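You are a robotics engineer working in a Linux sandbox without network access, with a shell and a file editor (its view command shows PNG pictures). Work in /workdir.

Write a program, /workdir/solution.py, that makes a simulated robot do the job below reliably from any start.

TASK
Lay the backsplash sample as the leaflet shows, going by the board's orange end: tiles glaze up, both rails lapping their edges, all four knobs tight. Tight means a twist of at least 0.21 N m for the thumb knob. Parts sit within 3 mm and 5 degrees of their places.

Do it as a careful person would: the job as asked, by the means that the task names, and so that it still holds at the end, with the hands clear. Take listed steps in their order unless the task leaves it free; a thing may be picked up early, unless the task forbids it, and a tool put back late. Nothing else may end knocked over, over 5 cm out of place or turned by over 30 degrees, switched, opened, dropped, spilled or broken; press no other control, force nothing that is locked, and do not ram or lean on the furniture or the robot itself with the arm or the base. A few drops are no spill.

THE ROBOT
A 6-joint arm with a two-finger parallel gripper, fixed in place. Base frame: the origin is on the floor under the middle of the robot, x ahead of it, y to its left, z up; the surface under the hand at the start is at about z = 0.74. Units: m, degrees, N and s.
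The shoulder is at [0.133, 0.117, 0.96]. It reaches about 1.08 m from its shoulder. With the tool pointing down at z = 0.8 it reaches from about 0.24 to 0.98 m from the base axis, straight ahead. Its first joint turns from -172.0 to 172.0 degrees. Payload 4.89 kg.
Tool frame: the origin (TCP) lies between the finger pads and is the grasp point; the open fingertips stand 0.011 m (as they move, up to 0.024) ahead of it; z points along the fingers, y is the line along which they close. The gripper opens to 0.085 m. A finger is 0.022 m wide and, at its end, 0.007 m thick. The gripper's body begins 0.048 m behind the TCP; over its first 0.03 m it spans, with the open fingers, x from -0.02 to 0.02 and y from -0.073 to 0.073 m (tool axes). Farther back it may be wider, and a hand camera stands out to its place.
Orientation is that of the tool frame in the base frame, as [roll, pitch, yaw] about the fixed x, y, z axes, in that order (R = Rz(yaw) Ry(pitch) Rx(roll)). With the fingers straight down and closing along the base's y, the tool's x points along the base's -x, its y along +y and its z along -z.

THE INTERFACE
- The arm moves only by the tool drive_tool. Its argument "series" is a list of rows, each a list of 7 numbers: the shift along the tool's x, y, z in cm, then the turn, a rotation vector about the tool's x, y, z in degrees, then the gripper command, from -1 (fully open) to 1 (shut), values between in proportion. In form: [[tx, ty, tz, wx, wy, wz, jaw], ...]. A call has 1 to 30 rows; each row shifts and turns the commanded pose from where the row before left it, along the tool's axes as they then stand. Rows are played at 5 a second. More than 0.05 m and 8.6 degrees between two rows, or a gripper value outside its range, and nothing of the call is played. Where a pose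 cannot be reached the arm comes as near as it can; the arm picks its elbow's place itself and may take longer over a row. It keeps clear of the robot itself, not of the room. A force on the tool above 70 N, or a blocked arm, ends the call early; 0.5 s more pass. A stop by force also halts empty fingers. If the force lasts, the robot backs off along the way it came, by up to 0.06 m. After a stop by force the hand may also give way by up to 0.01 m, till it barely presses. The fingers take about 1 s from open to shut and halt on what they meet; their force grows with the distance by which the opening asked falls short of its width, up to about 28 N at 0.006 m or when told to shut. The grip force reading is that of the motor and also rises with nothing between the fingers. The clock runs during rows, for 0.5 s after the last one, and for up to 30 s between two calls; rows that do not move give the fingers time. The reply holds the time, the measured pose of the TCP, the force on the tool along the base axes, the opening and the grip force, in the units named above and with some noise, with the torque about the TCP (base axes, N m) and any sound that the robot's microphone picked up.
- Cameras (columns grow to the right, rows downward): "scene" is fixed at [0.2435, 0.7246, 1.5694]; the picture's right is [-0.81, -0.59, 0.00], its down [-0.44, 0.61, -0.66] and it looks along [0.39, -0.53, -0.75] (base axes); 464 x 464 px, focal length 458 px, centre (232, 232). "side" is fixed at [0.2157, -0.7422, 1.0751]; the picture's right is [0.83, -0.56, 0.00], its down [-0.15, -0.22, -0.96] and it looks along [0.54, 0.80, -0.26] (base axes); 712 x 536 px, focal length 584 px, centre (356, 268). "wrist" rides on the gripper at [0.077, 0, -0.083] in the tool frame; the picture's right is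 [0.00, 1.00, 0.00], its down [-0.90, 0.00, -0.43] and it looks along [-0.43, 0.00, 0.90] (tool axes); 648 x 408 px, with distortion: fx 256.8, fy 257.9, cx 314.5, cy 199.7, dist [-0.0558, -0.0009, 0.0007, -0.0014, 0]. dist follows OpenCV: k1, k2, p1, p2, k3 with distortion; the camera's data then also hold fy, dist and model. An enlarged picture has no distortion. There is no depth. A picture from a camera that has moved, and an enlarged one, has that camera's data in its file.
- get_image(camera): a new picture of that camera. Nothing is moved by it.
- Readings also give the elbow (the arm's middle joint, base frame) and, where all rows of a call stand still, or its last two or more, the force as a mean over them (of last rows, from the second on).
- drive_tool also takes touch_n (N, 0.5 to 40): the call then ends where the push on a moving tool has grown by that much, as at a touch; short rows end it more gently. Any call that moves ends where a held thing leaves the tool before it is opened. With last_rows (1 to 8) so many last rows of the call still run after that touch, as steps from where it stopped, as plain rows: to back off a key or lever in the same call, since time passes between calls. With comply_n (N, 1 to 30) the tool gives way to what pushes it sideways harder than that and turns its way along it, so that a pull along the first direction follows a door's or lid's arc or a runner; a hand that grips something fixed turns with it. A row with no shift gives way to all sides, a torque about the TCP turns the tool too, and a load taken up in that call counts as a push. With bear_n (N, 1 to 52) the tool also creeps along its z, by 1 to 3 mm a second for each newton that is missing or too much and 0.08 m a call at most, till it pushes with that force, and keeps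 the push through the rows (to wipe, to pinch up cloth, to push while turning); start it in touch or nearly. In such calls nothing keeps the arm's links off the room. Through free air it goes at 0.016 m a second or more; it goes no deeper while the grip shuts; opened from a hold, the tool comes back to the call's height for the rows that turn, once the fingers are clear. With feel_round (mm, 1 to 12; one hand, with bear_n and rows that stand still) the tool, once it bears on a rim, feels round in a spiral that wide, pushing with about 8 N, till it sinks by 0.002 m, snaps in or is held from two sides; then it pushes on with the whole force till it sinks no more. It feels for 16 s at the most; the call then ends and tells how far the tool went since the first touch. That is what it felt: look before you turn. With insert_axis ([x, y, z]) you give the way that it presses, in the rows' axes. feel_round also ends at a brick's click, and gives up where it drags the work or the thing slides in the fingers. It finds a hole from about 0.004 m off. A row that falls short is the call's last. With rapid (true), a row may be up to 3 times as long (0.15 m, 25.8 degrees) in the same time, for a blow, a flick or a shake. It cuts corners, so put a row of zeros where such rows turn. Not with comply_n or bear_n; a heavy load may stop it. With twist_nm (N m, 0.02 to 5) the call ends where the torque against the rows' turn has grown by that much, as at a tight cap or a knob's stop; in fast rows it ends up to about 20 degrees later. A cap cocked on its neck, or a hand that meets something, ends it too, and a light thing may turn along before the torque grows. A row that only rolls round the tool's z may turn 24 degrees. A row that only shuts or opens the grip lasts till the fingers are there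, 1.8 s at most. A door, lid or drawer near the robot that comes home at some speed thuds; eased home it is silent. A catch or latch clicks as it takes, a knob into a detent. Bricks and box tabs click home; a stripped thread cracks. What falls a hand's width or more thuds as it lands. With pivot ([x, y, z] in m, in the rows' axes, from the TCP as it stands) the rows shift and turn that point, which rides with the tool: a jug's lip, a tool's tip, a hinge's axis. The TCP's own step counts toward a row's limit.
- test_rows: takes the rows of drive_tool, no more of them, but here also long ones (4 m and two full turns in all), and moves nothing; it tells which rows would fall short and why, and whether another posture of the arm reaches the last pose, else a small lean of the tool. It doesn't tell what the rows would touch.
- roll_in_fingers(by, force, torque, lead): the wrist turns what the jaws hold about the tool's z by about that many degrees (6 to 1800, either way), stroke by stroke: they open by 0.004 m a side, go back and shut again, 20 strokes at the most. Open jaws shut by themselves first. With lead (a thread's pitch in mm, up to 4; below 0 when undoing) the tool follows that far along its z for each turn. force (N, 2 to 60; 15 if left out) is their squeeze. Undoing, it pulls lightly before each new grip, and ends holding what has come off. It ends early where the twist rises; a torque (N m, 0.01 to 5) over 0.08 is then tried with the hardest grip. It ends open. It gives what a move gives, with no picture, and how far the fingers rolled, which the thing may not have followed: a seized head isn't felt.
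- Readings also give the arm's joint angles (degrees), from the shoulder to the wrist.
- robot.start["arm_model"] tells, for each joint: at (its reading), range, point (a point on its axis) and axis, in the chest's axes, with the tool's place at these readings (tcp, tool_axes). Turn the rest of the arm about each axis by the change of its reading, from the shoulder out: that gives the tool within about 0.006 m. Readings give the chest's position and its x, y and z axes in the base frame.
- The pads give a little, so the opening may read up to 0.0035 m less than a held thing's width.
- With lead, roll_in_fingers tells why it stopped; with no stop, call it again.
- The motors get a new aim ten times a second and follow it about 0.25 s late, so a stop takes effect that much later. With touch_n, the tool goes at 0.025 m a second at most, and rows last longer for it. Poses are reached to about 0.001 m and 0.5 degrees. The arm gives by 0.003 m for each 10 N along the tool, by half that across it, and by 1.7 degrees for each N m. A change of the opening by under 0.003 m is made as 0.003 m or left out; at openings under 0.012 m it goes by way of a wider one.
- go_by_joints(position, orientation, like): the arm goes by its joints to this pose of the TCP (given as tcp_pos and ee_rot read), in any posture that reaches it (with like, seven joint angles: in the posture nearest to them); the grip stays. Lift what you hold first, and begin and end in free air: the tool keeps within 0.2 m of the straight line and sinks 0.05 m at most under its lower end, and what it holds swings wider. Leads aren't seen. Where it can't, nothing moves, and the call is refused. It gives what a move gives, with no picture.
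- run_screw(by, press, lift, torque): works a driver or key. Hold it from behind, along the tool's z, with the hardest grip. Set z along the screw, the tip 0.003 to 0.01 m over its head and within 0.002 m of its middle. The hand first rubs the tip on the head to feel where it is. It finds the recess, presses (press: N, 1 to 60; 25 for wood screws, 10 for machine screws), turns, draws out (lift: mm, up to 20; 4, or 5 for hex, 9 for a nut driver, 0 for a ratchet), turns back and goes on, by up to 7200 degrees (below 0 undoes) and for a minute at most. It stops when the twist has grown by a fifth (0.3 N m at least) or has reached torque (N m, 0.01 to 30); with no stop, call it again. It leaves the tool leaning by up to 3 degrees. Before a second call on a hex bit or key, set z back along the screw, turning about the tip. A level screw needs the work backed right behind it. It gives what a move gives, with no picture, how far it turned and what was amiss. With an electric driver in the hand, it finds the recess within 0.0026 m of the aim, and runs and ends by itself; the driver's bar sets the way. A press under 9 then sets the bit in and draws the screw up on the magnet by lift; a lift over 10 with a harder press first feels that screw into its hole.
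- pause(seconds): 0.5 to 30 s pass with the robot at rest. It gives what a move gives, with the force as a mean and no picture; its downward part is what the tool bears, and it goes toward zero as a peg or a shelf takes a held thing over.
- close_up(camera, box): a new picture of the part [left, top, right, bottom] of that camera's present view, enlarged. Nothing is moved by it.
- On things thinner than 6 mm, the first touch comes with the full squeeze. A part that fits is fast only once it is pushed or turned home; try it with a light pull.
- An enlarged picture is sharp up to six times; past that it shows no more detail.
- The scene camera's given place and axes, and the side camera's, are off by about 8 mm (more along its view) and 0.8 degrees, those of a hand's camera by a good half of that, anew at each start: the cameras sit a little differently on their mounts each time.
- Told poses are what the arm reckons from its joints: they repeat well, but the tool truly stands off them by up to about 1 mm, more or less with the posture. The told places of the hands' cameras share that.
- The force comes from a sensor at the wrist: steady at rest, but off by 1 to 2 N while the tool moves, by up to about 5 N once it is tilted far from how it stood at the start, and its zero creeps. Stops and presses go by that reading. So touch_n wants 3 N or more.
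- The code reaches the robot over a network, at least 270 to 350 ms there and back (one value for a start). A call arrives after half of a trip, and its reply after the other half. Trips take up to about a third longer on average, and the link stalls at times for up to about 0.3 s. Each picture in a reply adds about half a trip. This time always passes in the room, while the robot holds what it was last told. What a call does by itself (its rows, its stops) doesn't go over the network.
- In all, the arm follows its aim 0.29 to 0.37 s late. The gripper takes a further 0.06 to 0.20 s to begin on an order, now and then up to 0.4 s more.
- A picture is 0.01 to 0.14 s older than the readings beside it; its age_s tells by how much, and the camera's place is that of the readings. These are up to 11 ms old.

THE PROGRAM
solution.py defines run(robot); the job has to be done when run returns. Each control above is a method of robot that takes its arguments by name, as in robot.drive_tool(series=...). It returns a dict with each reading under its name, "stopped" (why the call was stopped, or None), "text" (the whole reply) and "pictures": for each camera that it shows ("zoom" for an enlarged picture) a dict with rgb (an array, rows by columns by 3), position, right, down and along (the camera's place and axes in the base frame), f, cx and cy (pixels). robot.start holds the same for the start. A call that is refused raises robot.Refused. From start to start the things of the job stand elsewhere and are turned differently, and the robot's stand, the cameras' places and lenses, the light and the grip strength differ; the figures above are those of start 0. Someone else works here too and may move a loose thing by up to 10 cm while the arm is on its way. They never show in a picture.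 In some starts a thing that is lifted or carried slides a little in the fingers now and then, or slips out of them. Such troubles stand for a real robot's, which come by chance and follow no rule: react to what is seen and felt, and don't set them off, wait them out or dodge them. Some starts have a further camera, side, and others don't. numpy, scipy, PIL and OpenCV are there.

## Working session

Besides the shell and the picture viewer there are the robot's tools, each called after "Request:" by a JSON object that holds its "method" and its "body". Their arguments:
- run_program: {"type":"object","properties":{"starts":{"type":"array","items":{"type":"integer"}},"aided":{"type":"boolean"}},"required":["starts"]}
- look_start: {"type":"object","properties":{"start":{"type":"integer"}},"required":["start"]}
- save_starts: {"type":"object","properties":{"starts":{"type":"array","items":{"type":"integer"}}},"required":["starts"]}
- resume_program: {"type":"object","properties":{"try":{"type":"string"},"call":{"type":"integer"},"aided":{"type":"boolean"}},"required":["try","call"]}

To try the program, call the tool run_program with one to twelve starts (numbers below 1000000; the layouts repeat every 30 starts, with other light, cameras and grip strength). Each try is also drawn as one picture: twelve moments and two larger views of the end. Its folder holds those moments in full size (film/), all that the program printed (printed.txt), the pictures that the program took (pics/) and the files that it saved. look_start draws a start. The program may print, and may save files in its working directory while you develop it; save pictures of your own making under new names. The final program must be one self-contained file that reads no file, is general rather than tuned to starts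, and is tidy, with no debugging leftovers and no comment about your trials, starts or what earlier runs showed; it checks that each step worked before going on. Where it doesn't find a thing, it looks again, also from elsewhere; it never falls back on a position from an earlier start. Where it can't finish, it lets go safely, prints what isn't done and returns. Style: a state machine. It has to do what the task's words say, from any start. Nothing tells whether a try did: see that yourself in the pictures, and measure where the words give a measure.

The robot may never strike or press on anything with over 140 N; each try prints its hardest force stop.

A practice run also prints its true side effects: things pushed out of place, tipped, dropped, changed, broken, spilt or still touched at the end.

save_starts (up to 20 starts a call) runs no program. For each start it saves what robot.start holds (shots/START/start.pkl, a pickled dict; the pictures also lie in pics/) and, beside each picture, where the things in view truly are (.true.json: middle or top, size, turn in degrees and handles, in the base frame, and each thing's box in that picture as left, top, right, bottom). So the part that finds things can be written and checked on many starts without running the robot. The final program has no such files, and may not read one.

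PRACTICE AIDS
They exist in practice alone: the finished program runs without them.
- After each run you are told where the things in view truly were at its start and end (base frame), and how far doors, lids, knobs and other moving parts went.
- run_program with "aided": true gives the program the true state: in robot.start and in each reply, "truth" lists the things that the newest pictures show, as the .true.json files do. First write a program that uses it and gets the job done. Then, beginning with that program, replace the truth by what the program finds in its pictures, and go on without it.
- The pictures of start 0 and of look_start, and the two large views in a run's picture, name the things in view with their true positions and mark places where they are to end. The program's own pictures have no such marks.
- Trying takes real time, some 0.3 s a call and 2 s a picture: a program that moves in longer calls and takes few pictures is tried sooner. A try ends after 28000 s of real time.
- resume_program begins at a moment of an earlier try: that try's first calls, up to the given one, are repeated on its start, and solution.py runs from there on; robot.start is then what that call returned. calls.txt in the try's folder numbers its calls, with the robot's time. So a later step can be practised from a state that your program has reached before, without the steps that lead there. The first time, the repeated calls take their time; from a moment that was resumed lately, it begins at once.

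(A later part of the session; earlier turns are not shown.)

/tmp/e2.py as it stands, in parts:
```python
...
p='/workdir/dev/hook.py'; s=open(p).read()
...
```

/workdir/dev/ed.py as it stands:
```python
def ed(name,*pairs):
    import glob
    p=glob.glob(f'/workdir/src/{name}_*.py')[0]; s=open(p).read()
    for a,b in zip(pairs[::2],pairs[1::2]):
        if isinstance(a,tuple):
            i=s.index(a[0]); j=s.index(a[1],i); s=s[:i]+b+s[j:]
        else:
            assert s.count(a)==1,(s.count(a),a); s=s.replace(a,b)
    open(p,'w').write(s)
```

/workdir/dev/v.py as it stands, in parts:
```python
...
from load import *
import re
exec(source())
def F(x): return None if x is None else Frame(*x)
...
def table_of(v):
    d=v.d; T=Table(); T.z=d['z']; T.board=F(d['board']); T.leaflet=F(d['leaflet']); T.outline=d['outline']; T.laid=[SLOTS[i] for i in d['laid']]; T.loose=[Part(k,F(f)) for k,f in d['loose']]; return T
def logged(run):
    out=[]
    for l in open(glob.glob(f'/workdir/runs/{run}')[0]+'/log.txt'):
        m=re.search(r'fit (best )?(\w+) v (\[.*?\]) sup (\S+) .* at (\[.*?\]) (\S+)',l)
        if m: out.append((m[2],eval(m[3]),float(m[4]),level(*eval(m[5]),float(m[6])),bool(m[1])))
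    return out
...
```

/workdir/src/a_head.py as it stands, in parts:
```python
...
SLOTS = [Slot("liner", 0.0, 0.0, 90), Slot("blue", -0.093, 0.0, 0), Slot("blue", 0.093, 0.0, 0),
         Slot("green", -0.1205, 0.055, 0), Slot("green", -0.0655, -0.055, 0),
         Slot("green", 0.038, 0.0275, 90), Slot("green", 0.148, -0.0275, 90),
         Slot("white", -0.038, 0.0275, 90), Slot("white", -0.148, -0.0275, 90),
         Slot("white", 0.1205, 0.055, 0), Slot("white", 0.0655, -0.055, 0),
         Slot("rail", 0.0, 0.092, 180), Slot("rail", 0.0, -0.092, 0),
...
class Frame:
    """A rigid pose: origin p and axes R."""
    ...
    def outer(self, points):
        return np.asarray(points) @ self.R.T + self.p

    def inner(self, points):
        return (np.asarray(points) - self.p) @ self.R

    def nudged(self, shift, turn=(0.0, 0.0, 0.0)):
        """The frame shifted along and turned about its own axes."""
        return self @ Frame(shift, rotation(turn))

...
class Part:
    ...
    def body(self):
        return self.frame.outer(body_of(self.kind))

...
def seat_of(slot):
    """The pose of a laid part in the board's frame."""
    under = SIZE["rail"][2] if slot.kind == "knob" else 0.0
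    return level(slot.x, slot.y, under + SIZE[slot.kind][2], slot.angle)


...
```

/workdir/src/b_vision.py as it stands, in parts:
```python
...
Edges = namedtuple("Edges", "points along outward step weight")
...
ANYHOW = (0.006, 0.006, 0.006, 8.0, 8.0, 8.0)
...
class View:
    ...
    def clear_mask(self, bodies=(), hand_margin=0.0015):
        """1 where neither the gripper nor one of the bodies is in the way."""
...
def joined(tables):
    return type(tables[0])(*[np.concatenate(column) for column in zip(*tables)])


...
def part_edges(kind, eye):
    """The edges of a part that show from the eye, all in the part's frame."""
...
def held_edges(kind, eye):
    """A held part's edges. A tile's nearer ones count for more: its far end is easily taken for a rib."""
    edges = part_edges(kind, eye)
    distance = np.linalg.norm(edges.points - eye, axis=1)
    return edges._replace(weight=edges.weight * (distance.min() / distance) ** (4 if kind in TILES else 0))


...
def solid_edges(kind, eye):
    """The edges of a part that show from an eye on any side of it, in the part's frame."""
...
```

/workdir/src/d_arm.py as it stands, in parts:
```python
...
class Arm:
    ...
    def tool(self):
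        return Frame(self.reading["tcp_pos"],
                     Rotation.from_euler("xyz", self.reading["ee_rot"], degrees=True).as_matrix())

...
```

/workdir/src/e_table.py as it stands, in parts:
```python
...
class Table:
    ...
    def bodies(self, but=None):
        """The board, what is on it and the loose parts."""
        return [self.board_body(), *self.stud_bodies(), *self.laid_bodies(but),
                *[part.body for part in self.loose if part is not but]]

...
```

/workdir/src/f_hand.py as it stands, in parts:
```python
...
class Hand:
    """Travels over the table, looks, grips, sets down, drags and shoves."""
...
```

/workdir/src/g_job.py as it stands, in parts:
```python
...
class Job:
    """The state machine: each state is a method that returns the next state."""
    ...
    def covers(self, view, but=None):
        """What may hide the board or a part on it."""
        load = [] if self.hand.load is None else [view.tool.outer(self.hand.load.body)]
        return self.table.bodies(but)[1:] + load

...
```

View /tmp/m.png

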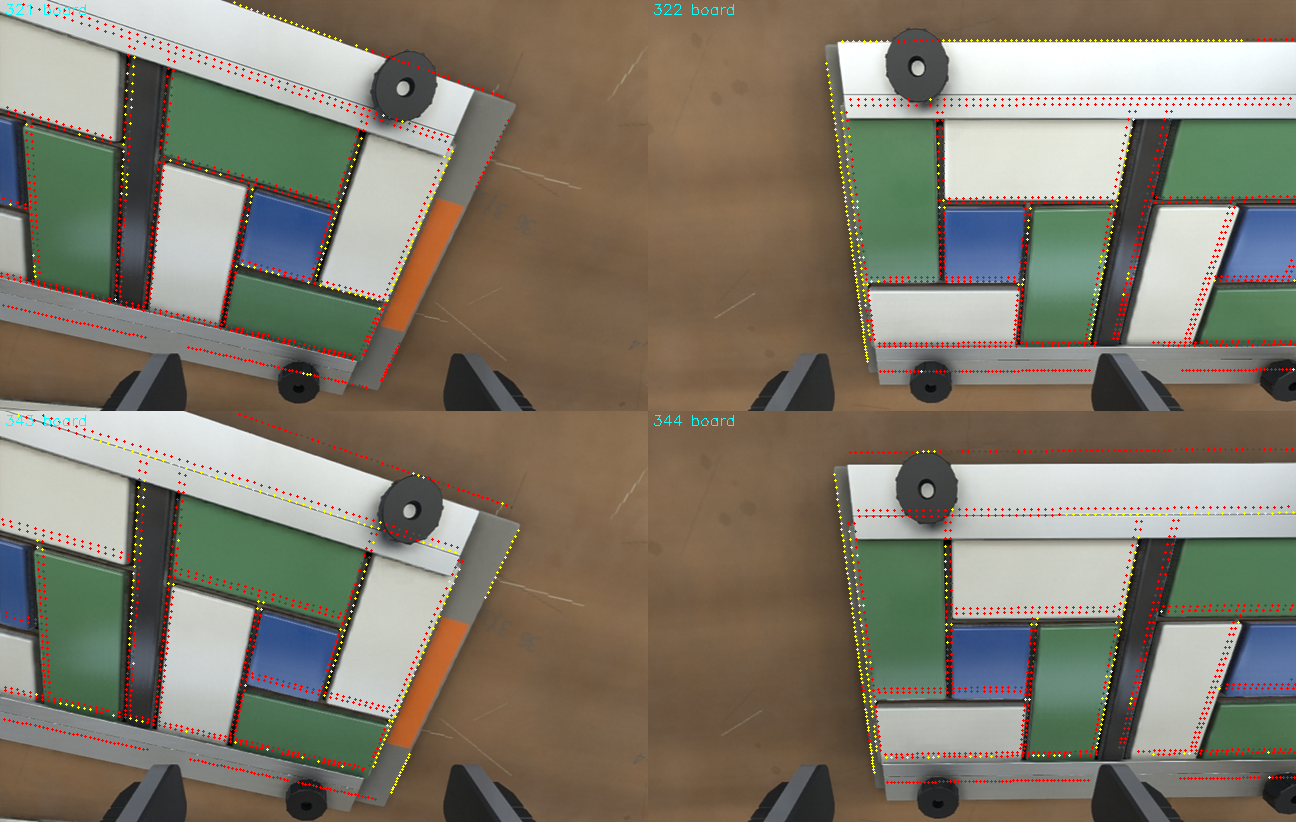

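```bash
cd /workdir && rm -rf src_bak6 && cp -r src src_bak6 && cat dev/load.py && cat > /tmp/e.py <<'E'
import sys; sys.path.insert(0,'/workdir/dev')
from ed import ed
ed('b',
'''def measure_edges(view''','''def seated_edges(slot, eye):
    """The edges of a laid part, in the board's frame. The more play it has there, the less they count."""
    seat = seat_of(slot)
    edges = part_edges(slot.kind, seat.inner(eye))
    return Edges(seat.outer(edges.points), edges.along @ seat.R.T, edges.outward @ seat.R.T, edges.step,
                 edges.weight * (KNOB_WEIGHT if slot.kind == "knob" else LAID_WEIGHT))


def measure_edges(view''',
'''EDGE_NOISE = 0.00015
''','''EDGE_NOISE = 0.00015
KNOB_WEIGHT, LAID_WEIGHT = 0.5, 0.15
''',
('def fit_edges(','        if len(found.points) < 10'),
'''def fit_edges(views, models, guess, spread, reach):
    """Fits a pose to edges in the views. Each model gives its edges for an eye, and comes with its covers.

    spread says how far the pose may stray from the guess, along and about each of its axes.
    The fit's support is the share of the visible edges that were found in their place.
    """
    sights = [(view, view.clear_mask(covers), model) for view in views for model, covers in models]
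    frame, spread = guess, np.array(spread, float)
    for span in (reach, reach, (reach + 0.0012) / 2, (reach + 0.0036) / 4, 0.0012, 0.0012):
        found = joined([measure_edges(view, mask, frame, model(frame.inner(view.eye.p)), span)
                        for view, mask, model in sights])
''',
'return fit_edges(views, lambda eye: edges_of(kind, eye), guess, spread, reach, covers)',
'return fit_edges(views, [(partial(edges_of, kind), covers)], guess, spread, reach)',
'fit_edges(views, lambda eye: solid_edges(kind, eye), frame, ANYHOW, reach)',
'fit_edges(views, [(partial(solid_edges, kind), ())], frame, ANYHOW, reach)')
ed('a','from collections import Counter, namedtuple\n','from collections import Counter, namedtuple\nfrom functools import partial\n')
ed('f','fit = fit_edges([view], lambda eye: held_edges(kind, eye), view.tool @ self.load.frame, spread, 0.003)',
'fit = fit_edges([view], [(partial(held_edges, kind), ())], view.tool @ self.load.frame, spread, 0.003)')
ed('g',
('    def covers(self','    def shows_laid'),
'''    def covers(self, view, slot=None):
        """What may hide the board, or the part that is laid in a slot."""
        load = [] if self.hand.load is None else [view.tool.outer(self.hand.load.body)]
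        top = (self.table.board if slot is None else self.table.seat(slot)).p[2]
        return [body for body in self.table.bodies(slot)[1:] if slot is None or body[:, 2].max() > top - 0.002] + load

    def fit_board(self, views, reach, support):
        """Corrects the board's pose by its own edges and the laid parts'. Tells whether the board is there."""
        models = [(board_edges, self.covers(views[0]))]
        models += [(partial(seated_edges, slot), self.covers(views[0], slot)) for slot in self.table.laid]
        fit = fit_edges(views, models, self.table.board, (reach / 6, reach / 6, 1e-5, 1e-3, 1e-3, 80 * reach), reach)
        if fit.support > support:
            self.table.board = fit.frame
        return fit.support > support

''')
E
python /tmp/e.py && cat > dev/t22.py <<'E'
# board fits on saved views, against the pose at the first review
import sys; sys.path.insert(0,'/workdir/dev')
from v import *
from multiprocessing import Pool
import time
for a in sys.argv[2:]: exec(a)
def job(v):
    J=Job.__new__(Job); J.table=table_of(v); J.hand=Hand(None,J.table)
    if v.d['load']: J.hand.load=Part(v.d['load'][0],F(v.d['load'][1]))
    return J
sup=[0]
_fe=fit_edges
def fit_edges(*a):
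    r=_fe(*a); sup[0]=r.support; return r
def one(run):
    L=[x for x in logged(run) if x[0]=='board']; ref=None; out=[]; rng=np.random.default_rng(0)
    for k,ns,s,f,_ in L:
        vs=[view(run,n) for n in ns]; v=vs[0]; n=len(v.d['laid'])
        if v.d['state']=='review' and n==11 : ref=f
        if ref is None or (v.d['state']=='measure_board' and out and out[-1][2]==ns): continue
        J=job(v); t=time.time()
        if v.d['state']=='measure_board':
            ok=J.fit_board(vs,.016,0.); s0=sup[0]; J.fit_board(vs,.004,0.)
        else:
            J.table.board=Frame([*ref.p[:2],J.table.board.p[2]],ref.R).nudged([*rng.normal(0,.0005,2),0]); J.fit_board(vs,.004 if len(vs)>1 else .003,0.); s0=1
        e=ref.inner(J.table.board.outer([SLOTS[v.d['slot']].x,SLOTS[v.d['slot']].y,0]))[:2]-[SLOTS[v.d['slot']].x,SLOTS[v.d['slot']].y]
        eo=ref.inner(f.outer([SLOTS[v.d['slot']].x,SLOTS[v.d['slot']].y,0]))[:2]-[SLOTS[v.d['slot']].x,SLOTS[v.d['slot']].y]
        out.append((run,v.d['state'],ns,n,round(s,2),np.round(eo*1000,1).tolist(),round(s0,2),round(sup[0],2),np.round(e*1000,1).tolist(),round(time.time()-t,1)))
    return out
if __name__=='__main__':
    runs=sorted(os.path.basename(r) for g in sys.argv[1].split() for r in glob.glob('/workdir/runs/'+g))
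    R=[o for x in Pool(2).map(one,runs) for o in x]
    for st in ('measure_board','review','align'):
        X=[o for o in R if o[1]==st]
        if not X: continue
        eo=np.array([np.hypot(*o[5]) for o in X]); en=np.array([np.hypot(*o[8]) for o in X]); s=np.array([o[7] for o in X])
        print(st,len(X),'old',np.round(np.percentile(eo,[50,90,100]),2),'new',np.round(np.percentile(en,[50,90,100]),2),'sup',np.round(np.percentile(s,[0,10,50]),2),'s0',min(o[6] for o in X),'t',max(o[9] for o in X))
        for o in X:
            if np.hypot(*o[8])>1.0 or o[7]<.65: print('   ',*o)
E
sed -i 's/^import re$/import re,os/' dev/v.py; OMP_NUM_THREADS=1 python dev/t22.py '023_* 022_*'
```

```text
import pickle,glob,numpy as np
np.set_printoptions(precision=2,suppress=True,linewidth=200)
def source(*parts): return ''.join(open(f).read() for f in sorted(glob.glob('/workdir/src/[a-z]_*.py')) if not parts or f.split('/')[-1][0] in parts)
measure_board 90 old [0.84 2.3  7.33] new [0.52 1.17 1.3 ] sup [0. 0. 0.] s0 0 t 1.3
    022_start123 measure_board [148, 149] 11 0.98 [-0.2, -0.1] 0 0 [-0.0, -0.1] 0.5
    022_start125 measure_board [115, 116] 11 0.99 [-0.2, 0.2] 0 0 [-0.6, 0.3] 0.5
    022_start125 measure_board [174, 175] 16 0.91 [0.1, -1.9] 0 0 [-0.1, -0.5] 0.6
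    022_start142 measure_board [150, 151] 16 1.0 [0.2, -0.4] 0 0 [0.0, -0.3] 0.8
    022_start148 measure_board [129, 130] 11 1.0 [-0.3, -0.1] 0 0 [-0.3, -0.1] 0.5
    023_start152 measure_board [204, 205] 11 1.0 [-0.0, -0.2] 0 0 [-0.1, -0.2] 0.5
    023_start152 measure_board [233, 234] 12 0.9 [0.1, 0.1] 0 0 [-0.0, 0.1] 0.5
    023_start152 measure_board [262, 263] 13 0.95 [0.0, -2.1] 0 0 [-0.2, -0.0] 0.5
    023_start152 measure_board [292, 293] 14 0.9 [-0.0, -1.6] 0 0 [-0.2, -0.3] 0.6
    023_start152 measure_board [322, 323] 15 1.0 [-0.3, -1.2] 0 0 [-0.4, -1.0] 0.6
    023_start152 measure_board [350, 351] 16 0.92 [-0.8, -7.1] 0 0 [-0.8, -0.2] 0.6
    023_start152 measure_board [371, 372] 16 0.88 [-0.8, -1.7] 0 0 [-0.8, -0.2] 0.6
    023_start154 measure_board [172, 173] 11 1.0 [0.1, 0.0] 0 0 [-0.2, -0.0] 0.5
    023_start154 measure_board [204, 205] 12 1.0 [-0.2, -0.1] 0 0 [-0.2, -0.1] 0.5
    023_start154 measure_board [228, 229] 13 0.99 [-0.6, -1.3] 0 0 [-0.5, -0.4] 0.6
    023_start154 measure_board [258, 259] 14 1.0 [-0.3, -0.6] 0 0 [-0.3, -0.4] 0.5
    023_start154 measure_board [282, 283] 15 0.92 [-0.8, -1.8] 0 0 [-0.8, -0.6] 0.6
    023_start154 measure_board [306, 307] 16 0.94 [-0.6, -2.1] 0 0 [-0.8, -0.6] 0.6
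    023_start154 measure_board [332, 333] 16 0.88 [-0.4, -1.3] 0 0 [-0.4, -1.1] 0.6
    023_start154 measure_board [343, 344] 16 0.69 [-0.7, -7.3] 0 0 [-0.5, -1.2] 0.6
    023_start154 measure_board [357, 358] 16 0.73 [-0.3, -4.0] 0 0 [-0.5, -1.0] 0.6
    023_start154 measure_board [375, 376] 16 0.91 [-0.2, -4.0] 0 0 [-0.4, -1.1] 0.7
    023_start154 measure_board [388, 389] 16 0.75 [-0.6, -2.1] 0 0 [-0.5, -1.1] 0.6
    023_start154 measure_board [401, 402] 16 0.93 [-0.3, -2.1] 0 0 [-0.4, -1.1] 0.7
    023_start154 measure_board [414, 415] 16 1.0 [-0.3, -1.4] 0 0 [-0.4, -1.1] 0.6
    023_start154 measure_board [427, 428] 16 0.85 [-0.6, -2.1] 0 0 [-0.4, -1.2] 0.7
    023_start154 measure_board [440, 441] 16 0.89 [-0.3, -2.3] 0 0 [-0.5, -1.2] 0.6
    023_start154 measure_board [453, 454] 16 0.94 [-0.5, -7.3] 0 0 [-0.6, -0.9] 0.6
    023_start154 measure_board [466, 467] 16 0.72 [-0.6, -2.2] 0 0 [-0.5, -1.2] 0.6
    023_start154 measure_board [479, 480] 16 0.93 [-0.3, -2.1] 0 0 [-0.5, -1.1] 0.6
    023_start154 measure_board [492, 493] 16 1.0 [-0.3, -1.2] 0 0 [-0.4, -1.1] 0.6
    023_start154 measure_board [505, 506] 16 0.85 [-0.8, -2.1] 0 0 [-0.7, -1.0] 0.7
    023_start154 measure_board [518, 519] 16 0.9 [-0.4, -2.3] 0 0 [-0.5, -1.0] 0.7
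    023_start154 measure_board [531, 532] 16 1.0 [-0.4, -1.4] 0 0 [-0.5, -1.2] 0.6
    023_start158 measure_board [199, 200] 11 0.98 [0.1, -0.0] 0 0 [-0.1, 0.0] 0.5
    023_start158 measure_board [227, 228] 12 0.92 [-0.4, -0.1] 0 0 [-0.4, -0.0] 0.5
    023_start158 measure_board [255, 256] 13 1.0 [-0.3, -0.2] 0 0 [-0.4, -0.4] 0.5
    023_start158 measure_board [282, 283] 14 1.0 [0.3, -0.9] 0 0 [0.0, -0.6] 0.6
    023_start158 measure_board [309, 310] 15 1.0 [-0.4, -1.0] 0 0 [-0.3, -0.6] 0.6
    023_start158 measure_board [341, 342] 16 1.0 [-0.4, -0.9] 0 0 [-0.7, -0.5] 0.6
    023_start158 measure_board [364, 365] 16 1.0 [-0.4, -0.9] 0 0 [-0.5, -0.6] 0.6
    023_start161 measure_board [304, 305] 11 0.89 [-0.1, -0.0] 0 0 [-0.1, 0.1] 0.5
    023_start161 measure_board [337, 338] 12 0.81 [0.0, -0.1] 0 0 [-0.1, -0.1] 0.6
    023_start161 measure_board [366, 367] 13 1.0 [-0.2, -0.2] 0 0 [-0.1, 0.1] 0.5
    023_start161 measure_board [390, 391] 14 1.0 [0.0, -0.2] 0 0 [-0.1, -0.2] 0.5
    023_start161 measure_board [403, 404] 14 0.99 [-0.4, -1.3] 0 0 [-0.2, 0.1] 0.5
    023_start161 measure_board [433, 434] 15 1.0 [0.3, -0.0] 0 0 [0.2, 0.2] 0.6
    023_start161 measure_board [461, 462] 16 1.0 [-0.1, -0.6] 0 0 [-0.2, -0.6] 0.6
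    023_start165 measure_board [160, 161] 11 0.68 [-0.4, -0.0] 0 0 [-0.1, -0.1] 0.5
    023_start165 measure_board [174, 175] 11 0.97 [-0.6, 0.1] 0 0 [-0.1, 0.1] 0.4
    023_start165 measure_board [189, 190] 11 0.89 [0.2, -0.0] 0 0 [0.1, -0.0] 0.5
    023_start165 measure_board [215, 216] 11 0.92 [-0.1, 0.0] 0 0 [-0.1, -0.0] 0.5
    023_start165 measure_board [249, 250] 12 0.98 [0.3, -0.2] 0 0 [0.2, -0.1] 0.5
    023_start165 measure_board [273, 274] 13 0.98 [-0.1, -1.0] 0 0 [-0.2, -0.3] 0.5
    023_start165 measure_board [301, 302] 14 1.0 [-0.1, -1.0] 0 0 [0.1, -0.1] 0.6
    023_start165 measure_board [325, 326] 15 0.95 [-0.1, -5.9] 0 0 [-0.3, -1.1] 0.6
    023_start165 measure_board [348, 349] 15 1.0 [-0.6, -0.8] 0 0 [-0.6, -0.9] 0.6
    023_start165 measure_board [372, 373] 16 1.0 [-0.4, -1.6] 0 0 [-0.5, -0.7] 0.6
    023_start165 measure_board [386, 387] 16 0.89 [-0.1, -1.7] 0 0 [-0.6, -0.7] 0.8
    023_start165 measure_board [408, 409] 16 0.92 [-0.2, -0.8] 0 0 [-0.5, -0.7] 0.6
    023_start165 measure_board [427, 428] 16 1.0 [-0.5, -2.0] 0 0 [-0.5, -0.8] 0.6
    023_start165 measure_board [440, 441] 16 0.82 [-0.1, -2.3] 0 0 [-0.6, -0.6] 0.6
    023_start165 measure_board [462, 463] 16 1.0 [-0.5, -1.1] 0 0 [-0.7, -0.6] 0.6
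    023_start165 measure_board [472, 473] 16 1.0 [-0.5, -2.0] 0 0 [-0.8, -0.6] 0.8
    023_start165 measure_board [488, 489] 16 0.99 [-0.4, -2.0] 0 0 [-0.7, -0.8] 0.7
    023_start167 measure_board [171, 172] 11 0.91 [-0.5, 0.2] 0 0 [-0.6, 0.2] 0.5
    023_start167 measure_board [204, 205] 12 0.89 [0.0, 0.0] 0 0 [-0.2, 0.1] 0.7
    023_start167 measure_board [218, 219] 12 0.99 [0.0, 0.0] 0 0 [-0.2, 0.0] 0.7
    023_start167 measure_board [246, 247] 13 0.96 [0.2, 0.5] 0 0 [0.2, 0.1] 0.7
    023_start167 measure_board [273, 274] 14 0.99 [0.4, -0.4] 0 0 [0.3, 0.7] 0.7
    023_start167 measure_board [291, 292] 14 1.0 [0.4, -0.0] 0 0 [0.3, 0.9] 0.5
    023_start167 measure_board [315, 316] 15 1.0 [-0.0, -1.0] 0 0 [-0.1, -0.3] 0.6
    023_start167 measure_board [339, 340] 16 0.87 [-0.0, -3.9] 0 0 [-0.3, 0.2] 0.6
    023_start167 measure_board [360, 361] 16 0.98 [-0.3, -0.4] 0 0 [-0.6, 0.2] 1.1
    023_start171 measure_board [182, 183] 11 0.93 [0.0, -0.1] 0 0 [-0.1, -0.0] 0.5
    023_start171 measure_board [220, 221] 12 1.0 [-0.1, -0.1] 0 0 [-0.2, -0.1] 0.7
    023_start171 measure_board [248, 249] 13 1.0 [-0.3, -0.4] 0 0 [-0.1, 0.4] 0.5
    023_start171 measure_board [272, 273] 14 1.0 [-0.3, -0.0] 0 0 [-0.1, 0.5] 0.8
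    023_start171 measure_board [299, 300] 15 1.0 [-0.3, -0.3] 0 0 [-0.4, 0.0] 0.8
    023_start171 measure_board [329, 330] 16 1.0 [-0.6, -0.6] 0 0 [-0.5, -0.5] 1.2
    023_start171 measure_board [348, 349] 16 1.0 [-0.4, -0.4] 0 0 [-0.3, -0.3] 1.3
    023_start177 measure_board [197, 198] 11 0.85 [-0.5, -0.0] 0 0 [-0.4, 0.0] 0.5
    023_start177 measure_board [231, 232] 12 0.93 [0.3, 0.1] 0 0 [0.2, 0.1] 0.8
    023_start177 measure_board [261, 262] 12 0.86 [0.1, -0.1] 0 0 [0.1, -0.1] 1.0
    023_start177 measure_board [282, 283] 12 0.86 [0.1, 0.0] 0 0 [0.1, 0.0] 0.7
    023_start177 measure_board [303, 304] 12 0.9 [0.0, -0.1] 0 0 [0.0, -0.1] 0.8
    023_start177 measure_board [336, 337] 13 1.0 [0.1, -0.4] 0 0 [0.3, -0.0] 0.8
    023_start177 measure_board [360, 361] 14 0.97 [0.3, -0.2] 0 0 [0.1, 0.0] 0.6
    023_start177 measure_board [384, 385] 15 0.99 [0.2, -0.7] 0 0 [0.1, -0.2] 0.6
    023_start177 measure_board [414, 415] 16 1.0 [-0.2, -1.2] 0 0 [-0.2, -0.5] 0.6
review 78 old [0.12 0.82 3.73] new [0.2  0.93 1.2 ] sup [0. 0. 0.] s0 1 t 0.4
    022_start123 review [135, 136] 11 1.0 [0.0, -0.0] 1 0 [0.0, -0.0] 0.2
    022_start123 review [150, 151] 11 1.0 [0.0, -0.0] 1 0 [0.1, 0.0] 0.2
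    022_start123 review [161, 162] 12 1.0 [0.1, -0.1] 1 0 [0.1, -0.1] 0.2
    022_start123 review [205, 206] 17 1.0 [0.2, -0.8] 1 0 [0.3, -0.2] 0.3
    022_start125 review [101, 102] 11 0.96 [0.0, -0.0] 1 0 [-0.3, 0.1] 0.2
    022_start125 review [117, 118] 11 1.0 [-0.0, 0.0] 1 0 [-0.3, 0.0] 0.2
    022_start125 review [128, 129] 12 1.0 [0.2, -0.2] 1 0 [-0.0, -0.2] 0.2
    022_start125 review [186, 187] 17 1.0 [0.5, -2.0] 1 0 [0.3, -1.1] 0.3
    022_start126 review [83, 84] 11 1.0 [0.0, -0.0] 1 0 [-0.1, -0.1] 0.2
    022_start126 review [92, 93] 12 1.0 [-0.1, 0.0] 1 0 [-0.2, -0.0] 0.2
    022_start126 review [134, 135] 17 1.0 [0.1, -0.1] 1 0 [0.1, -0.6] 0.3
    022_start132 review [96, 97] 11 1.0 [0.0, 0.0] 1 0 [-0.0, -0.0] 0.2
    022_start132 review [105, 106] 12 1.0 [-0.1, 0.0] 1 0 [-0.1, -0.0] 0.2
    022_start132 review [148, 149] 17 1.0 [-0.2, 0.0] 1 0 [-0.2, -0.9] 0.3
    022_start134 review [80, 81] 11 1.0 [0.0, 0.0] 1 0 [-0.1, 0.1] 0.2
    022_start134 review [89, 90] 12 1.0 [0.1, 0.1] 1 0 [0.0, 0.0] 0.2
    022_start134 review [131, 132] 17 1.0 [-0.1, -0.1] 1 0 [-0.0, -0.6] 0.3
    022_start137 review [75, 76] 11 1.0 [-0.0, -0.0] 1 0 [0.0, -0.1] 0.2
    022_start137 review [84, 85] 12 1.0 [-0.1, -0.0] 1 0 [0.1, -0.0] 0.2
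    022_start137 review [125, 126] 17 1.0 [0.2, -0.0] 1 0 [0.3, -0.4] 0.3
    022_start142 review [94, 95] 11 1.0 [0.0, 0.0] 1 0 [0.0, 0.1] 0.2
    022_start142 review [103, 104] 12 1.0 [-0.1, -0.0] 1 0 [0.0, 0.0] 0.2
    022_start142 review [162, 163] 17 1.0 [-0.0, -0.4] 1 0 [-0.2, -0.3] 0.3
    022_start144 review [70, 71] 11 1.0 [0.0, -0.0] 1 0 [0.0, -0.0] 0.2
    022_start144 review [79, 80] 12 1.0 [-0.1, 0.0] 1 0 [-0.1, -0.0] 0.2
    022_start144 review [121, 122] 17 1.0 [-0.3, 0.3] 1 0 [-0.3, 0.0] 0.3
    022_start146 review [99, 100] 11 1.0 [0.0, -0.0] 1 0 [-0.1, -0.1] 0.2
    022_start146 review [108, 109] 12 1.0 [-0.1, -0.1] 1 0 [-0.1, -0.1] 0.2
    022_start146 review [150, 151] 17 1.0 [-0.5, -0.2] 1 0 [-0.5, -0.8] 0.3
    022_start148 review [115, 116] 11 1.0 [-0.0, 0.0] 1 0 [-0.2, -0.0] 0.2
    022_start148 review [131, 132] 11 1.0 [0.0, -0.0] 1 0 [-0.1, -0.0] 0.2
    022_start148 review [142, 143] 12 1.0 [0.1, 0.2] 1 0 [-0.1, 0.2] 0.2
    022_start148 review [190, 191] 17 1.0 [-0.2, 0.1] 1 0 [-0.2, -0.4] 0.3
    023_start152 review [191, 192] 11 1.0 [0.0, 0.0] 1 0 [-0.0, 0.0] 0.2
    023_start152 review [206, 207] 11 0.98 [0.0, -0.0] 1 0 [-0.1, 0.0] 0.2
    023_start152 review [217, 218] 12 1.0 [-0.1, 0.2] 1 0 [-0.0, 0.2] 0.2
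    023_start152 review [240, 241] 12 1.0 [-0.2, -0.1] 1 0 [-0.4, -0.1] 0.2
    023_start152 review [383, 384] 17 0.95 [-0.4, -1.7] 1 0 [-0.6, -0.6] 0.3
    023_start154 review [159, 160] 11 1.0 [0.0, 0.0] 1 0 [-0.1, -0.1] 0.2
    023_start154 review [177, 178] 11 1.0 [0.0, 0.0] 1 0 [-0.1, -0.1] 0.2
    023_start154 review [188, 189] 12 1.0 [-0.4, -0.2] 1 0 [-0.3, -0.2] 0.2
    023_start154 review [206, 207] 12 1.0 [-0.0, -0.1] 1 0 [-0.2, -0.1] 0.2
    023_start154 review [321, 322] 17 0.99 [-0.1, -2.2] 1 0 [-0.4, -1.1] 0.3
    023_start154 review [360, 361] 17 0.94 [-0.5, -3.7] 1 0 [-0.5, -1.0] 0.3
    023_start158 review [186, 187] 11 1.0 [0.0, 0.0] 1 0 [-0.0, 0.1] 0.2
    023_start158 review [201, 202] 11 0.99 [0.0, -0.0] 1 0 [-0.2, 0.0] 0.2
    023_start158 review [212, 213] 12 1.0 [-0.3, -0.1] 1 0 [-0.1, -0.1] 0.2
    023_start158 review [234, 235] 12 1.0 [-0.5, -0.1] 1 0 [-0.5, -0.1] 0.2
    023_start158 review [382, 383] 17 1.0 [-0.5, -0.8] 1 0 [-0.4, -1.0] 0.3
    023_start161 review [291, 292] 11 1.0 [0.0, 0.0] 1 0 [-0.2, 0.0] 0.3
    023_start161 review [311, 312] 11 1.0 [-0.0, -0.0] 1 0 [-0.0, -0.0] 0.2
    023_start161 review [322, 323] 12 1.0 [0.0, -0.1] 1 0 [-0.0, -0.1] 0.2
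    023_start161 review [344, 345] 12 1.0 [-0.1, -0.1] 1 0 [-0.2, -0.1] 0.2
    023_start161 review [476, 477] 17 1.0 [0.2, -0.8] 1 0 [0.3, -0.9] 0.3
    023_start165 review [147, 148] 11 1.0 [-0.0, 0.0] 1 0 [-0.1, -0.1] 0.2
    023_start165 review [191, 192] 11 0.95 [-0.0, 0.0] 1 0 [-0.1, -0.0] 0.2
    023_start165 review [217, 218] 11 0.96 [-0.0, 0.0] 1 0 [-0.2, -0.0] 0.2
    023_start165 review [229, 230] 12 0.97 [-0.3, -0.0] 1 0 [-0.4, -0.0] 0.2
    023_start165 review [251, 252] 12 0.99 [0.3, 0.0] 1 0 [0.0, 0.0] 0.2
    023_start165 review [506, 507] 17 1.0 [0.1, -2.0] 1 0 [-0.1, -1.2] 0.3
    023_start167 review [157, 158] 11 0.97 [0.0, -0.0] 1 0 [-0.3, 0.1] 0.2
    023_start167 review [178, 179] 11 0.99 [-0.0, 0.0] 1 0 [-0.1, 0.1] 0.2
    023_start167 review [189, 190] 12 0.96 [-0.1, -0.0] 1 0 [-0.2, 0.0] 0.2
    023_start167 review [225, 226] 12 1.0 [0.0, 0.0] 1 0 [-0.2, 0.0] 0.3
    023_start167 review [372, 373] 17 1.0 [-0.1, -0.3] 1 0 [-0.2, -0.3] 0.3
    023_start171 review [169, 170] 11 1.0 [0.0, -0.0] 1 0 [-0.0, 0.0] 0.2
    023_start171 review [189, 190] 11 1.0 [-0.0, -0.0] 1 0 [0.0, 0.0] 0.2
    023_start171 review [200, 201] 12 1.0 [-0.1, 0.1] 1 0 [-0.1, 0.1] 0.2
    023_start171 review [222, 223] 12 1.0 [-0.2, -0.1] 1 0 [-0.2, -0.1] 0.2
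    023_start171 review [363, 364] 17 1.0 [-0.3, -0.4] 1 0 [-0.2, -0.5] 0.4
    023_start177 review [184, 185] 11 1.0 [0.0, -0.0] 1 0 [0.0, 0.0] 0.3
    023_start177 review [204, 205] 11 1.0 [0.0, -0.0] 1 0 [0.0, -0.0] 0.2
    023_start177 review [219, 220] 12 1.0 [0.2, -0.1] 1 0 [0.3, -0.1] 0.3
    023_start177 review [249, 250] 12 0.93 [0.3, 0.1] 1 0 [0.1, 0.1] 0.4
    023_start177 review [271, 272] 12 0.9 [0.1, 0.1] 1 0 [0.1, 0.1] 0.3
    023_start177 review [292, 293] 12 0.9 [0.3, 0.0] 1 0 [0.1, -0.0] 0.3
    023_start177 review [314, 315] 12 1.0 [0.2, -0.1] 1 0 [0.2, -0.1] 0.3
    023_start177 review [430, 431] 17 1.0 [0.3, -1.3] 1 0 [0.1, -1.0] 0.3
align 112 old [0.31 1.45 7.32] new [0.51 0.92 1.2 ] sup [0. 0. 0.] s0 1 t 0.3
    022_start123 align [157] 11 1.0 [-0.0, 0.2] 1 0 [-0.6, 0.3] 0.1
    022_start123 align [169] 12 0.0 [-0.3, -0.1] 1 0 [-0.5, -0.6] 0.2
    022_start123 align [176] 13 0.97 [-0.6, 0.0] 1 0 [-0.2, 0.1] 0.2
    022_start123 align [184] 14 0.97 [-0.4, -0.4] 1 0 [-0.4, -0.1] 0.1
    022_start123 align [192] 15 0.51 [-0.3, -0.2] 1 0 [-0.5, -0.4] 0.1
    022_start123 align [200] 16 1.0 [-0.1, -0.6] 1 0 [-0.2, -0.2] 0.1
    022_start125 align [106] 11 1.0 [-0.2, 0.3] 1 0 [0.2, 0.3] 0.1
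    022_start125 align [124] 11 1.0 [-0.0, 0.1] 1 0 [0.6, 0.2] 0.1
    022_start125 align [136] 12 0.0 [-0.2, -0.2] 1 0 [-0.5, 0.0] 0.1
    022_start125 align [143] 13 0.44 [-0.4, 0.3] 1 0 [-1.1, -0.1] 0.1
    022_start125 align [151] 14 0.47 [0.0, -0.3] 1 0 [-0.2, -0.2] 0.1
    022_start125 align [159] 15 0.22 [0.1, 0.0] 1 0 [-0.9, -0.4] 0.1
    022_start125 align [181] 16 1.0 [0.1, -1.9] 1 0 [-0.1, 0.3] 0.1
    022_start126 align [88] 11 1.0 [0.0, 0.2] 1 0 [0.2, 0.3] 0.1
    022_start126 align [98] 12 0.0 [-0.1, 0.0] 1 0 [0.4, 0.4] 0.1
    022_start126 align [105] 13 0.46 [-0.2, 0.0] 1 0 [-0.3, -0.5] 0.1
    022_start126 align [113] 14 0.32 [-0.1, 0.0] 1 0 [-0.2, -0.1] 0.1
    022_start126 align [121] 15 1.0 [-0.1, 0.0] 1 0 [-0.6, -0.3] 0.1
    022_start126 align [129] 16 1.0 [0.2, -0.0] 1 0 [0.4, -0.7] 0.1
    022_start132 align [101] 11 1.0 [0.0, 0.1] 1 0 [-0.0, 0.0] 0.1
    022_start132 align [111] 12 0.0 [-0.1, 0.0] 1 0 [0.1, 0.4] 0.1
    022_start132 align [118] 13 0.52 [-0.4, 0.3] 1 0 [-0.5, -0.5] 0.1
    022_start132 align [126] 14 0.24 [-0.4, -0.0] 1 0 [-0.2, -0.1] 0.1
    022_start132 align [134] 15 1.0 [-0.2, 0.3] 1 0 [-0.5, 0.0] 0.1
    022_start132 align [143] 16 0.98 [-0.2, 0.1] 1 0 [-0.2, -0.3] 0.1
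    022_start134 align [85] 11 0.82 [-0.0, 0.3] 1 0 [-0.2, 0.3] 0.1
    022_start134 align [95] 12 0.0 [0.1, 0.1] 1 0 [-0.1, 0.5] 0.1
    022_start134 align [102] 13 0.46 [0.1, 0.1] 1 0 [-0.1, -0.6] 0.1
    022_start134 align [110] 14 0.36 [0.1, 0.1] 1 0 [-0.2, 0.1] 0.1
    022_start134 align [118] 15 1.0 [-0.1, 0.1] 1 0 [-0.5, 0.3] 0.1
    022_start134 align [126] 16 1.0 [-0.2, -0.1] 1 0 [-0.3, -0.3] 0.1
    022_start137 align [80] 11 1.0 [0.2, -0.1] 1 0 [0.4, -0.1] 0.1
    022_start137 align [89] 12 0.0 [-0.1, -0.0] 1 0 [0.6, 0.4] 0.1
    022_start137 align [96] 13 0.68 [-0.3, 0.3] 1 0 [-0.4, -0.5] 0.1
    022_start137 align [104] 14 0.89 [-0.2, 0.1] 1 0 [-0.1, 0.3] 0.1
    022_start137 align [112] 15 0.97 [-0.3, 0.3] 1 0 [-0.8, -0.1] 0.1
    022_start137 align [120] 16 1.0 [0.2, 0.1] 1 0 [0.2, -0.3] 0.1
    022_start142 align [99] 11 1.0 [-0.0, -0.0] 1 0 [0.1, -0.0] 0.1
    022_start142 align [111] 12 0.0 [0.3, -0.0] 1 0 [0.3, 0.5] 0.1
    022_start142 align [118] 13 0.57 [-0.1, 0.0] 1 0 [-0.4, -0.6] 0.1
    022_start142 align [126] 14 0.47 [0.3, 0.3] 1 0 [0.3, 0.3] 0.1
    022_start142 align [134] 15 1.0 [-0.2, -0.1] 1 0 [-0.7, -0.4] 0.1
    022_start142 align [157] 16 1.0 [0.1, -0.4] 1 0 [0.1, -0.6] 0.1
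    022_start144 align [75] 11 1.0 [-0.2, 0.3] 1 0 [0.4, 0.1] 0.1
    022_start144 align [85] 12 0.0 [-0.1, 0.0] 1 0 [0.3, 0.5] 0.1
    022_start144 align [92] 13 0.41 [-0.4, 0.3] 1 0 [-0.4, -0.5] 0.1
    022_start144 align [100] 14 0.8 [0.0, 0.2] 1 0 [0.2, 0.3] 0.1
    022_start144 align [108] 15 1.0 [-0.3, -0.0] 1 0 [-0.7, -0.6] 0.1
    022_start144 align [116] 16 1.0 [-0.1, 0.4] 1 0 [-0.0, -0.2] 0.1
    022_start146 align [104] 11 0.98 [0.0, -0.0] 1 0 [0.3, -0.2] 0.1
    022_start146 align [114] 12 0.0 [-0.1, -0.1] 1 0 [0.3, 0.4] 0.1
    022_start146 align [121] 13 0.22 [-0.1, -0.0] 1 0 [-0.5, -0.5] 0.1
    022_start146 align [129] 14 0.43 [-0.1, -0.0] 1 0 [-0.1, 0.2] 0.1
    022_start146 align [137] 15 0.96 [-0.4, -0.0] 1 0 [-0.9, -0.3] 0.1
    022_start146 align [145] 16 0.99 [-0.4, -0.0] 1 0 [-0.4, -0.4] 0.1
    022_start148 align [138] 11 1.0 [0.0, 0.3] 1 0 [0.0, 0.3] 0.1
    022_start148 align [154] 12 0.0 [0.1, 0.2] 1 0 [-0.1, -0.6] 0.1
    022_start148 align [161] 13 0.54 [-0.3, 0.4] 1 0 [-0.4, 0.2] 0.1
    022_start148 align [169] 14 0.24 [-0.3, 0.1] 1 0 [-0.9, -0.0] 0.1
    022_start148 align [177] 15 0.97 [-0.4, 0.2] 1 0 [-0.6, -0.2] 0.1
    022_start148 align [185] 16 0.99 [-0.1, 0.2] 1 0 [-0.1, -0.5] 0.1
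    023_start152 align [213] 11 1.0 [0.0, 0.1] 1 0 [-0.2, 0.1] 0.1
    023_start152 align [248] 12 0.0 [-0.2, -0.1] 1 0 [-0.4, 0.0] 0.1
    023_start152 align [275] 13 0.65 [-0.5, -1.9] 1 0 [-1.1, -0.1] 0.1
    023_start152 align [305] 14 0.3 [0.1, -1.6] 1 0 [-0.2, -0.3] 0.1
    023_start152 align [333] 15 0.88 [-0.7, -1.3] 1 0 [-0.9, -0.6] 0.1
    023_start152 align [361] 16 0.99 [-0.5, -7.3] 1 0 [0.2, 0.1] 0.1
    023_start152 align [378] 16 1.0 [-0.4, -1.8] 1 0 [-0.1, 0.8] 0.1
    023_start154 align [184] 11 1.0 [0.1, 0.2] 1 0 [-0.5, 0.2] 0.1
    023_start154 align [214] 12 0.0 [-0.0, -0.1] 1 0 [-0.4, 0.0] 0.1
    023_start154 align [238] 13 0.49 [-0.6, -1.4] 1 0 [-1.0, -0.1] 0.1
    023_start154 align [265] 14 0.56 [0.0, -0.3] 1 0 [-0.2, -0.1] 0.1
    023_start154 align [289] 15 0.94 [-0.8, -1.7] 1 0 [-0.8, -0.3] 0.1
    023_start154 align [316] 16 1.0 [-0.6, -2.1] 1 0 [-0.5, 0.3] 0.1
    023_start158 align [208] 11 1.0 [-0.1, 0.0] 1 0 [-0.4, 0.0] 0.1
    023_start158 align [241] 12 0.0 [-0.5, -0.1] 1 0 [-0.5, 0.0] 0.1
    023_start158 align [265] 13 0.3 [-0.5, 0.1] 1 0 [-1.2, -0.1] 0.1
    023_start158 align [292] 14 0.59 [0.3, -0.7] 1 0 [0.0, 0.0] 0.1
    023_start158 align [328] 15 0.94 [-0.6, -0.9] 1 0 [-0.9, -0.4] 0.1
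    023_start158 align [377] 16 1.0 [-0.6, -0.5] 1 0 [-0.4, -0.0] 0.1
    023_start161 align [318] 11 1.0 [-0.0, 0.2] 1 0 [-0.1, 0.2] 0.1
    023_start161 align [352] 12 0.0 [-0.1, -0.1] 1 0 [-0.1, 0.1] 0.1
    023_start161 align [376] 13 0.5 [-0.5, 0.2] 1 0 [-1.1, -0.1] 0.1
    023_start161 align [416] 14 0.58 [-0.2, -1.2] 1 0 [-0.4, -0.2] 0.1
    023_start161 align [444] 15 1.0 [-0.0, -0.2] 1 0 [-0.3, -0.2] 0.1
    023_start161 align [471] 16 1.0 [0.2, -0.8] 1 0 [-0.1, 0.3] 0.1
    023_start165 align [225] 11 1.0 [-0.0, 0.1] 1 0 [0.2, 0.2] 0.1
    023_start165 align [259] 12 0.0 [0.3, 0.0] 1 0 [-0.9, -0.2] 0.1
    023_start165 align [284] 13 0.35 [-0.4, -0.6] 1 0 [-0.7, -0.3] 0.1
    023_start165 align [308] 14 0.66 [0.4, -0.8] 1 0 [0.5, 0.2] 0.1
    023_start165 align [338] 15 0.97 [-0.6, -5.8] 1 0 [-0.7, -0.1] 0.1
    023_start165 align [358] 15 1.0 [-0.8, -0.8] 1 0 [-0.7, -0.0] 0.1
    023_start165 align [501] 16 1.0 [-0.1, -1.8] 1 0 [-0.3, 0.4] 0.1
    023_start167 align [185] 11 1.0 [-0.2, 0.4] 1 0 [-0.6, 0.5] 0.1
    023_start167 align [232] 12 0.0 [0.0, 0.0] 1 0 [-0.7, 0.0] 0.1
    023_start167 align [256] 13 0.63 [0.2, 0.7] 1 0 [-1.2, 0.0] 0.1
    023_start167 align [301] 14 0.65 [0.3, 0.3] 1 0 [0.3, 0.2] 0.1
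    023_start167 align [322] 15 1.0 [-0.3, -0.8] 1 0 [-0.6, -0.2] 0.2
    023_start167 align [350] 16 1.0 [-0.1, -3.9] 1 0 [-0.1, 0.5] 0.1
    023_start167 align [367] 16 1.0 [0.1, -0.4] 1 0 [-0.1, 0.6] 0.2
    023_start171 align [196] 11 1.0 [-0.2, -0.1] 1 0 [-0.3, -0.1] 0.1
    023_start171 align [234] 12 0.0 [-0.2, -0.1] 1 0 [-0.3, -0.0] 0.1
    023_start171 align [255] 13 0.54 [-0.4, -0.2] 1 0 [-0.8, -0.2] 0.1
    023_start171 align [282] 14 0.47 [-0.2, 0.1] 1 0 [-0.5, -0.1] 0.1
    023_start171 align [312] 15 0.97 [-0.4, -0.2] 1 0 [-0.6, -0.2] 0.3
    023_start171 align [358] 16 1.0 [-0.3, -0.4] 1 0 [-0.4, 0.2] 0.3
    023_start177 align [215] 11 1.0 [0.0, -0.1] 1 0 [-0.2, -0.0] 0.1
    023_start177 align [322] 12 0.0 [0.2, -0.1] 1 0 [-0.3, -0.1] 0.1
    023_start177 align [343] 13 0.44 [0.0, -0.3] 1 0 [0.0, 0.6] 0.1
    023_start177 align [367] 14 0.36 [0.2, -0.3] 1 0 [0.1, 0.8] 0.1
    023_start177 align [394] 15 1.0 [-0.1, -0.6] 1 0 [-0.4, -0.2] 0.1
    023_start177 align [425] 16 1.0 [-0.1, -1.1] 1 0 [-0.1, -0.0] 0.1
```

```bash
cd /workdir && python - <<'E'
import glob,re
for r in sorted(glob.glob('runs/02[23]_*')):
    L=open(r+'/log.txt').read().split('\n'); out=[]
    for i,l in enumerate(L):
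        if re.search(r'\d thread \d',l):
            f=[]
            for m in L[i+1:i+30]:
                if 'feel' in m: f.append(m.split()[2])
                elif 'settle' not in m: break
            out.append(l.split()[2]+':'+','.join(f))
    print(r[5:],' '.join(out))
E
```

```text
022_start123 13:-1.3 14:-0.9 15:-1.0 16:-0.2
022_start125 13:-0.9 14:-1.2 15:-0.9 16:1.3,-1.1
022_start126 13:-1.0 14:-0.9 15:-1.1 16:-1.2
022_start132 13:-1.1 14:-0.9 15:-0.5 16:-1.2
022_start134 13:3.3,3.3,0.7 14:-0.8 15:-0.7 16:-0.59
022_start137 13:-1.2 14:-1.1 15:-1.0 16:-1.1
022_start142 13:-0.8 14:-1.0 15:-0.8 16:-1.1
022_start144 13:-1.0 14:-1.1 15:0.2 16:-1.2
022_start146 13:-0.7 14:-0.9 15:-0.8 16:-0.9
022_start148 13:-1.2 14:-0.9 15:-1.1 16:-0.1
023_start152 13:2.8,-1.0 14:2.8,-0.8 15:-0.7 16:2.8,2.5,2.6,2.7,2.5,2.8,2.4 16:2.3,-0.7
023_start154 13:1.4,-1.1 14:-0.9 15:1.5,-0.5 16:-0.8
023_start158 13:-0.9 14:1.4,-0.9 15:-0.8 16:-0.8
023_start161 13:-0.5 14:-0.8 15:-0.6 16:-0.5
023_start165 13:-1.0 14:-0.6 15:3.1,3.3,3.2,3.1,2.8,3.1,2.8 15:-0.7 16:1.0
023_start167 13:-0.9 14:-0.5 15:-1.0 16:2.8,2.5,2.5,2.5,2.4,2.7,2.6 16:-0.9
023_start171 13:-0.6 14:-0.9 15:-1.0 16:-0.9
023_start177 13:-1.3 14:-0.3 15:-1.0 16:-0.9
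```

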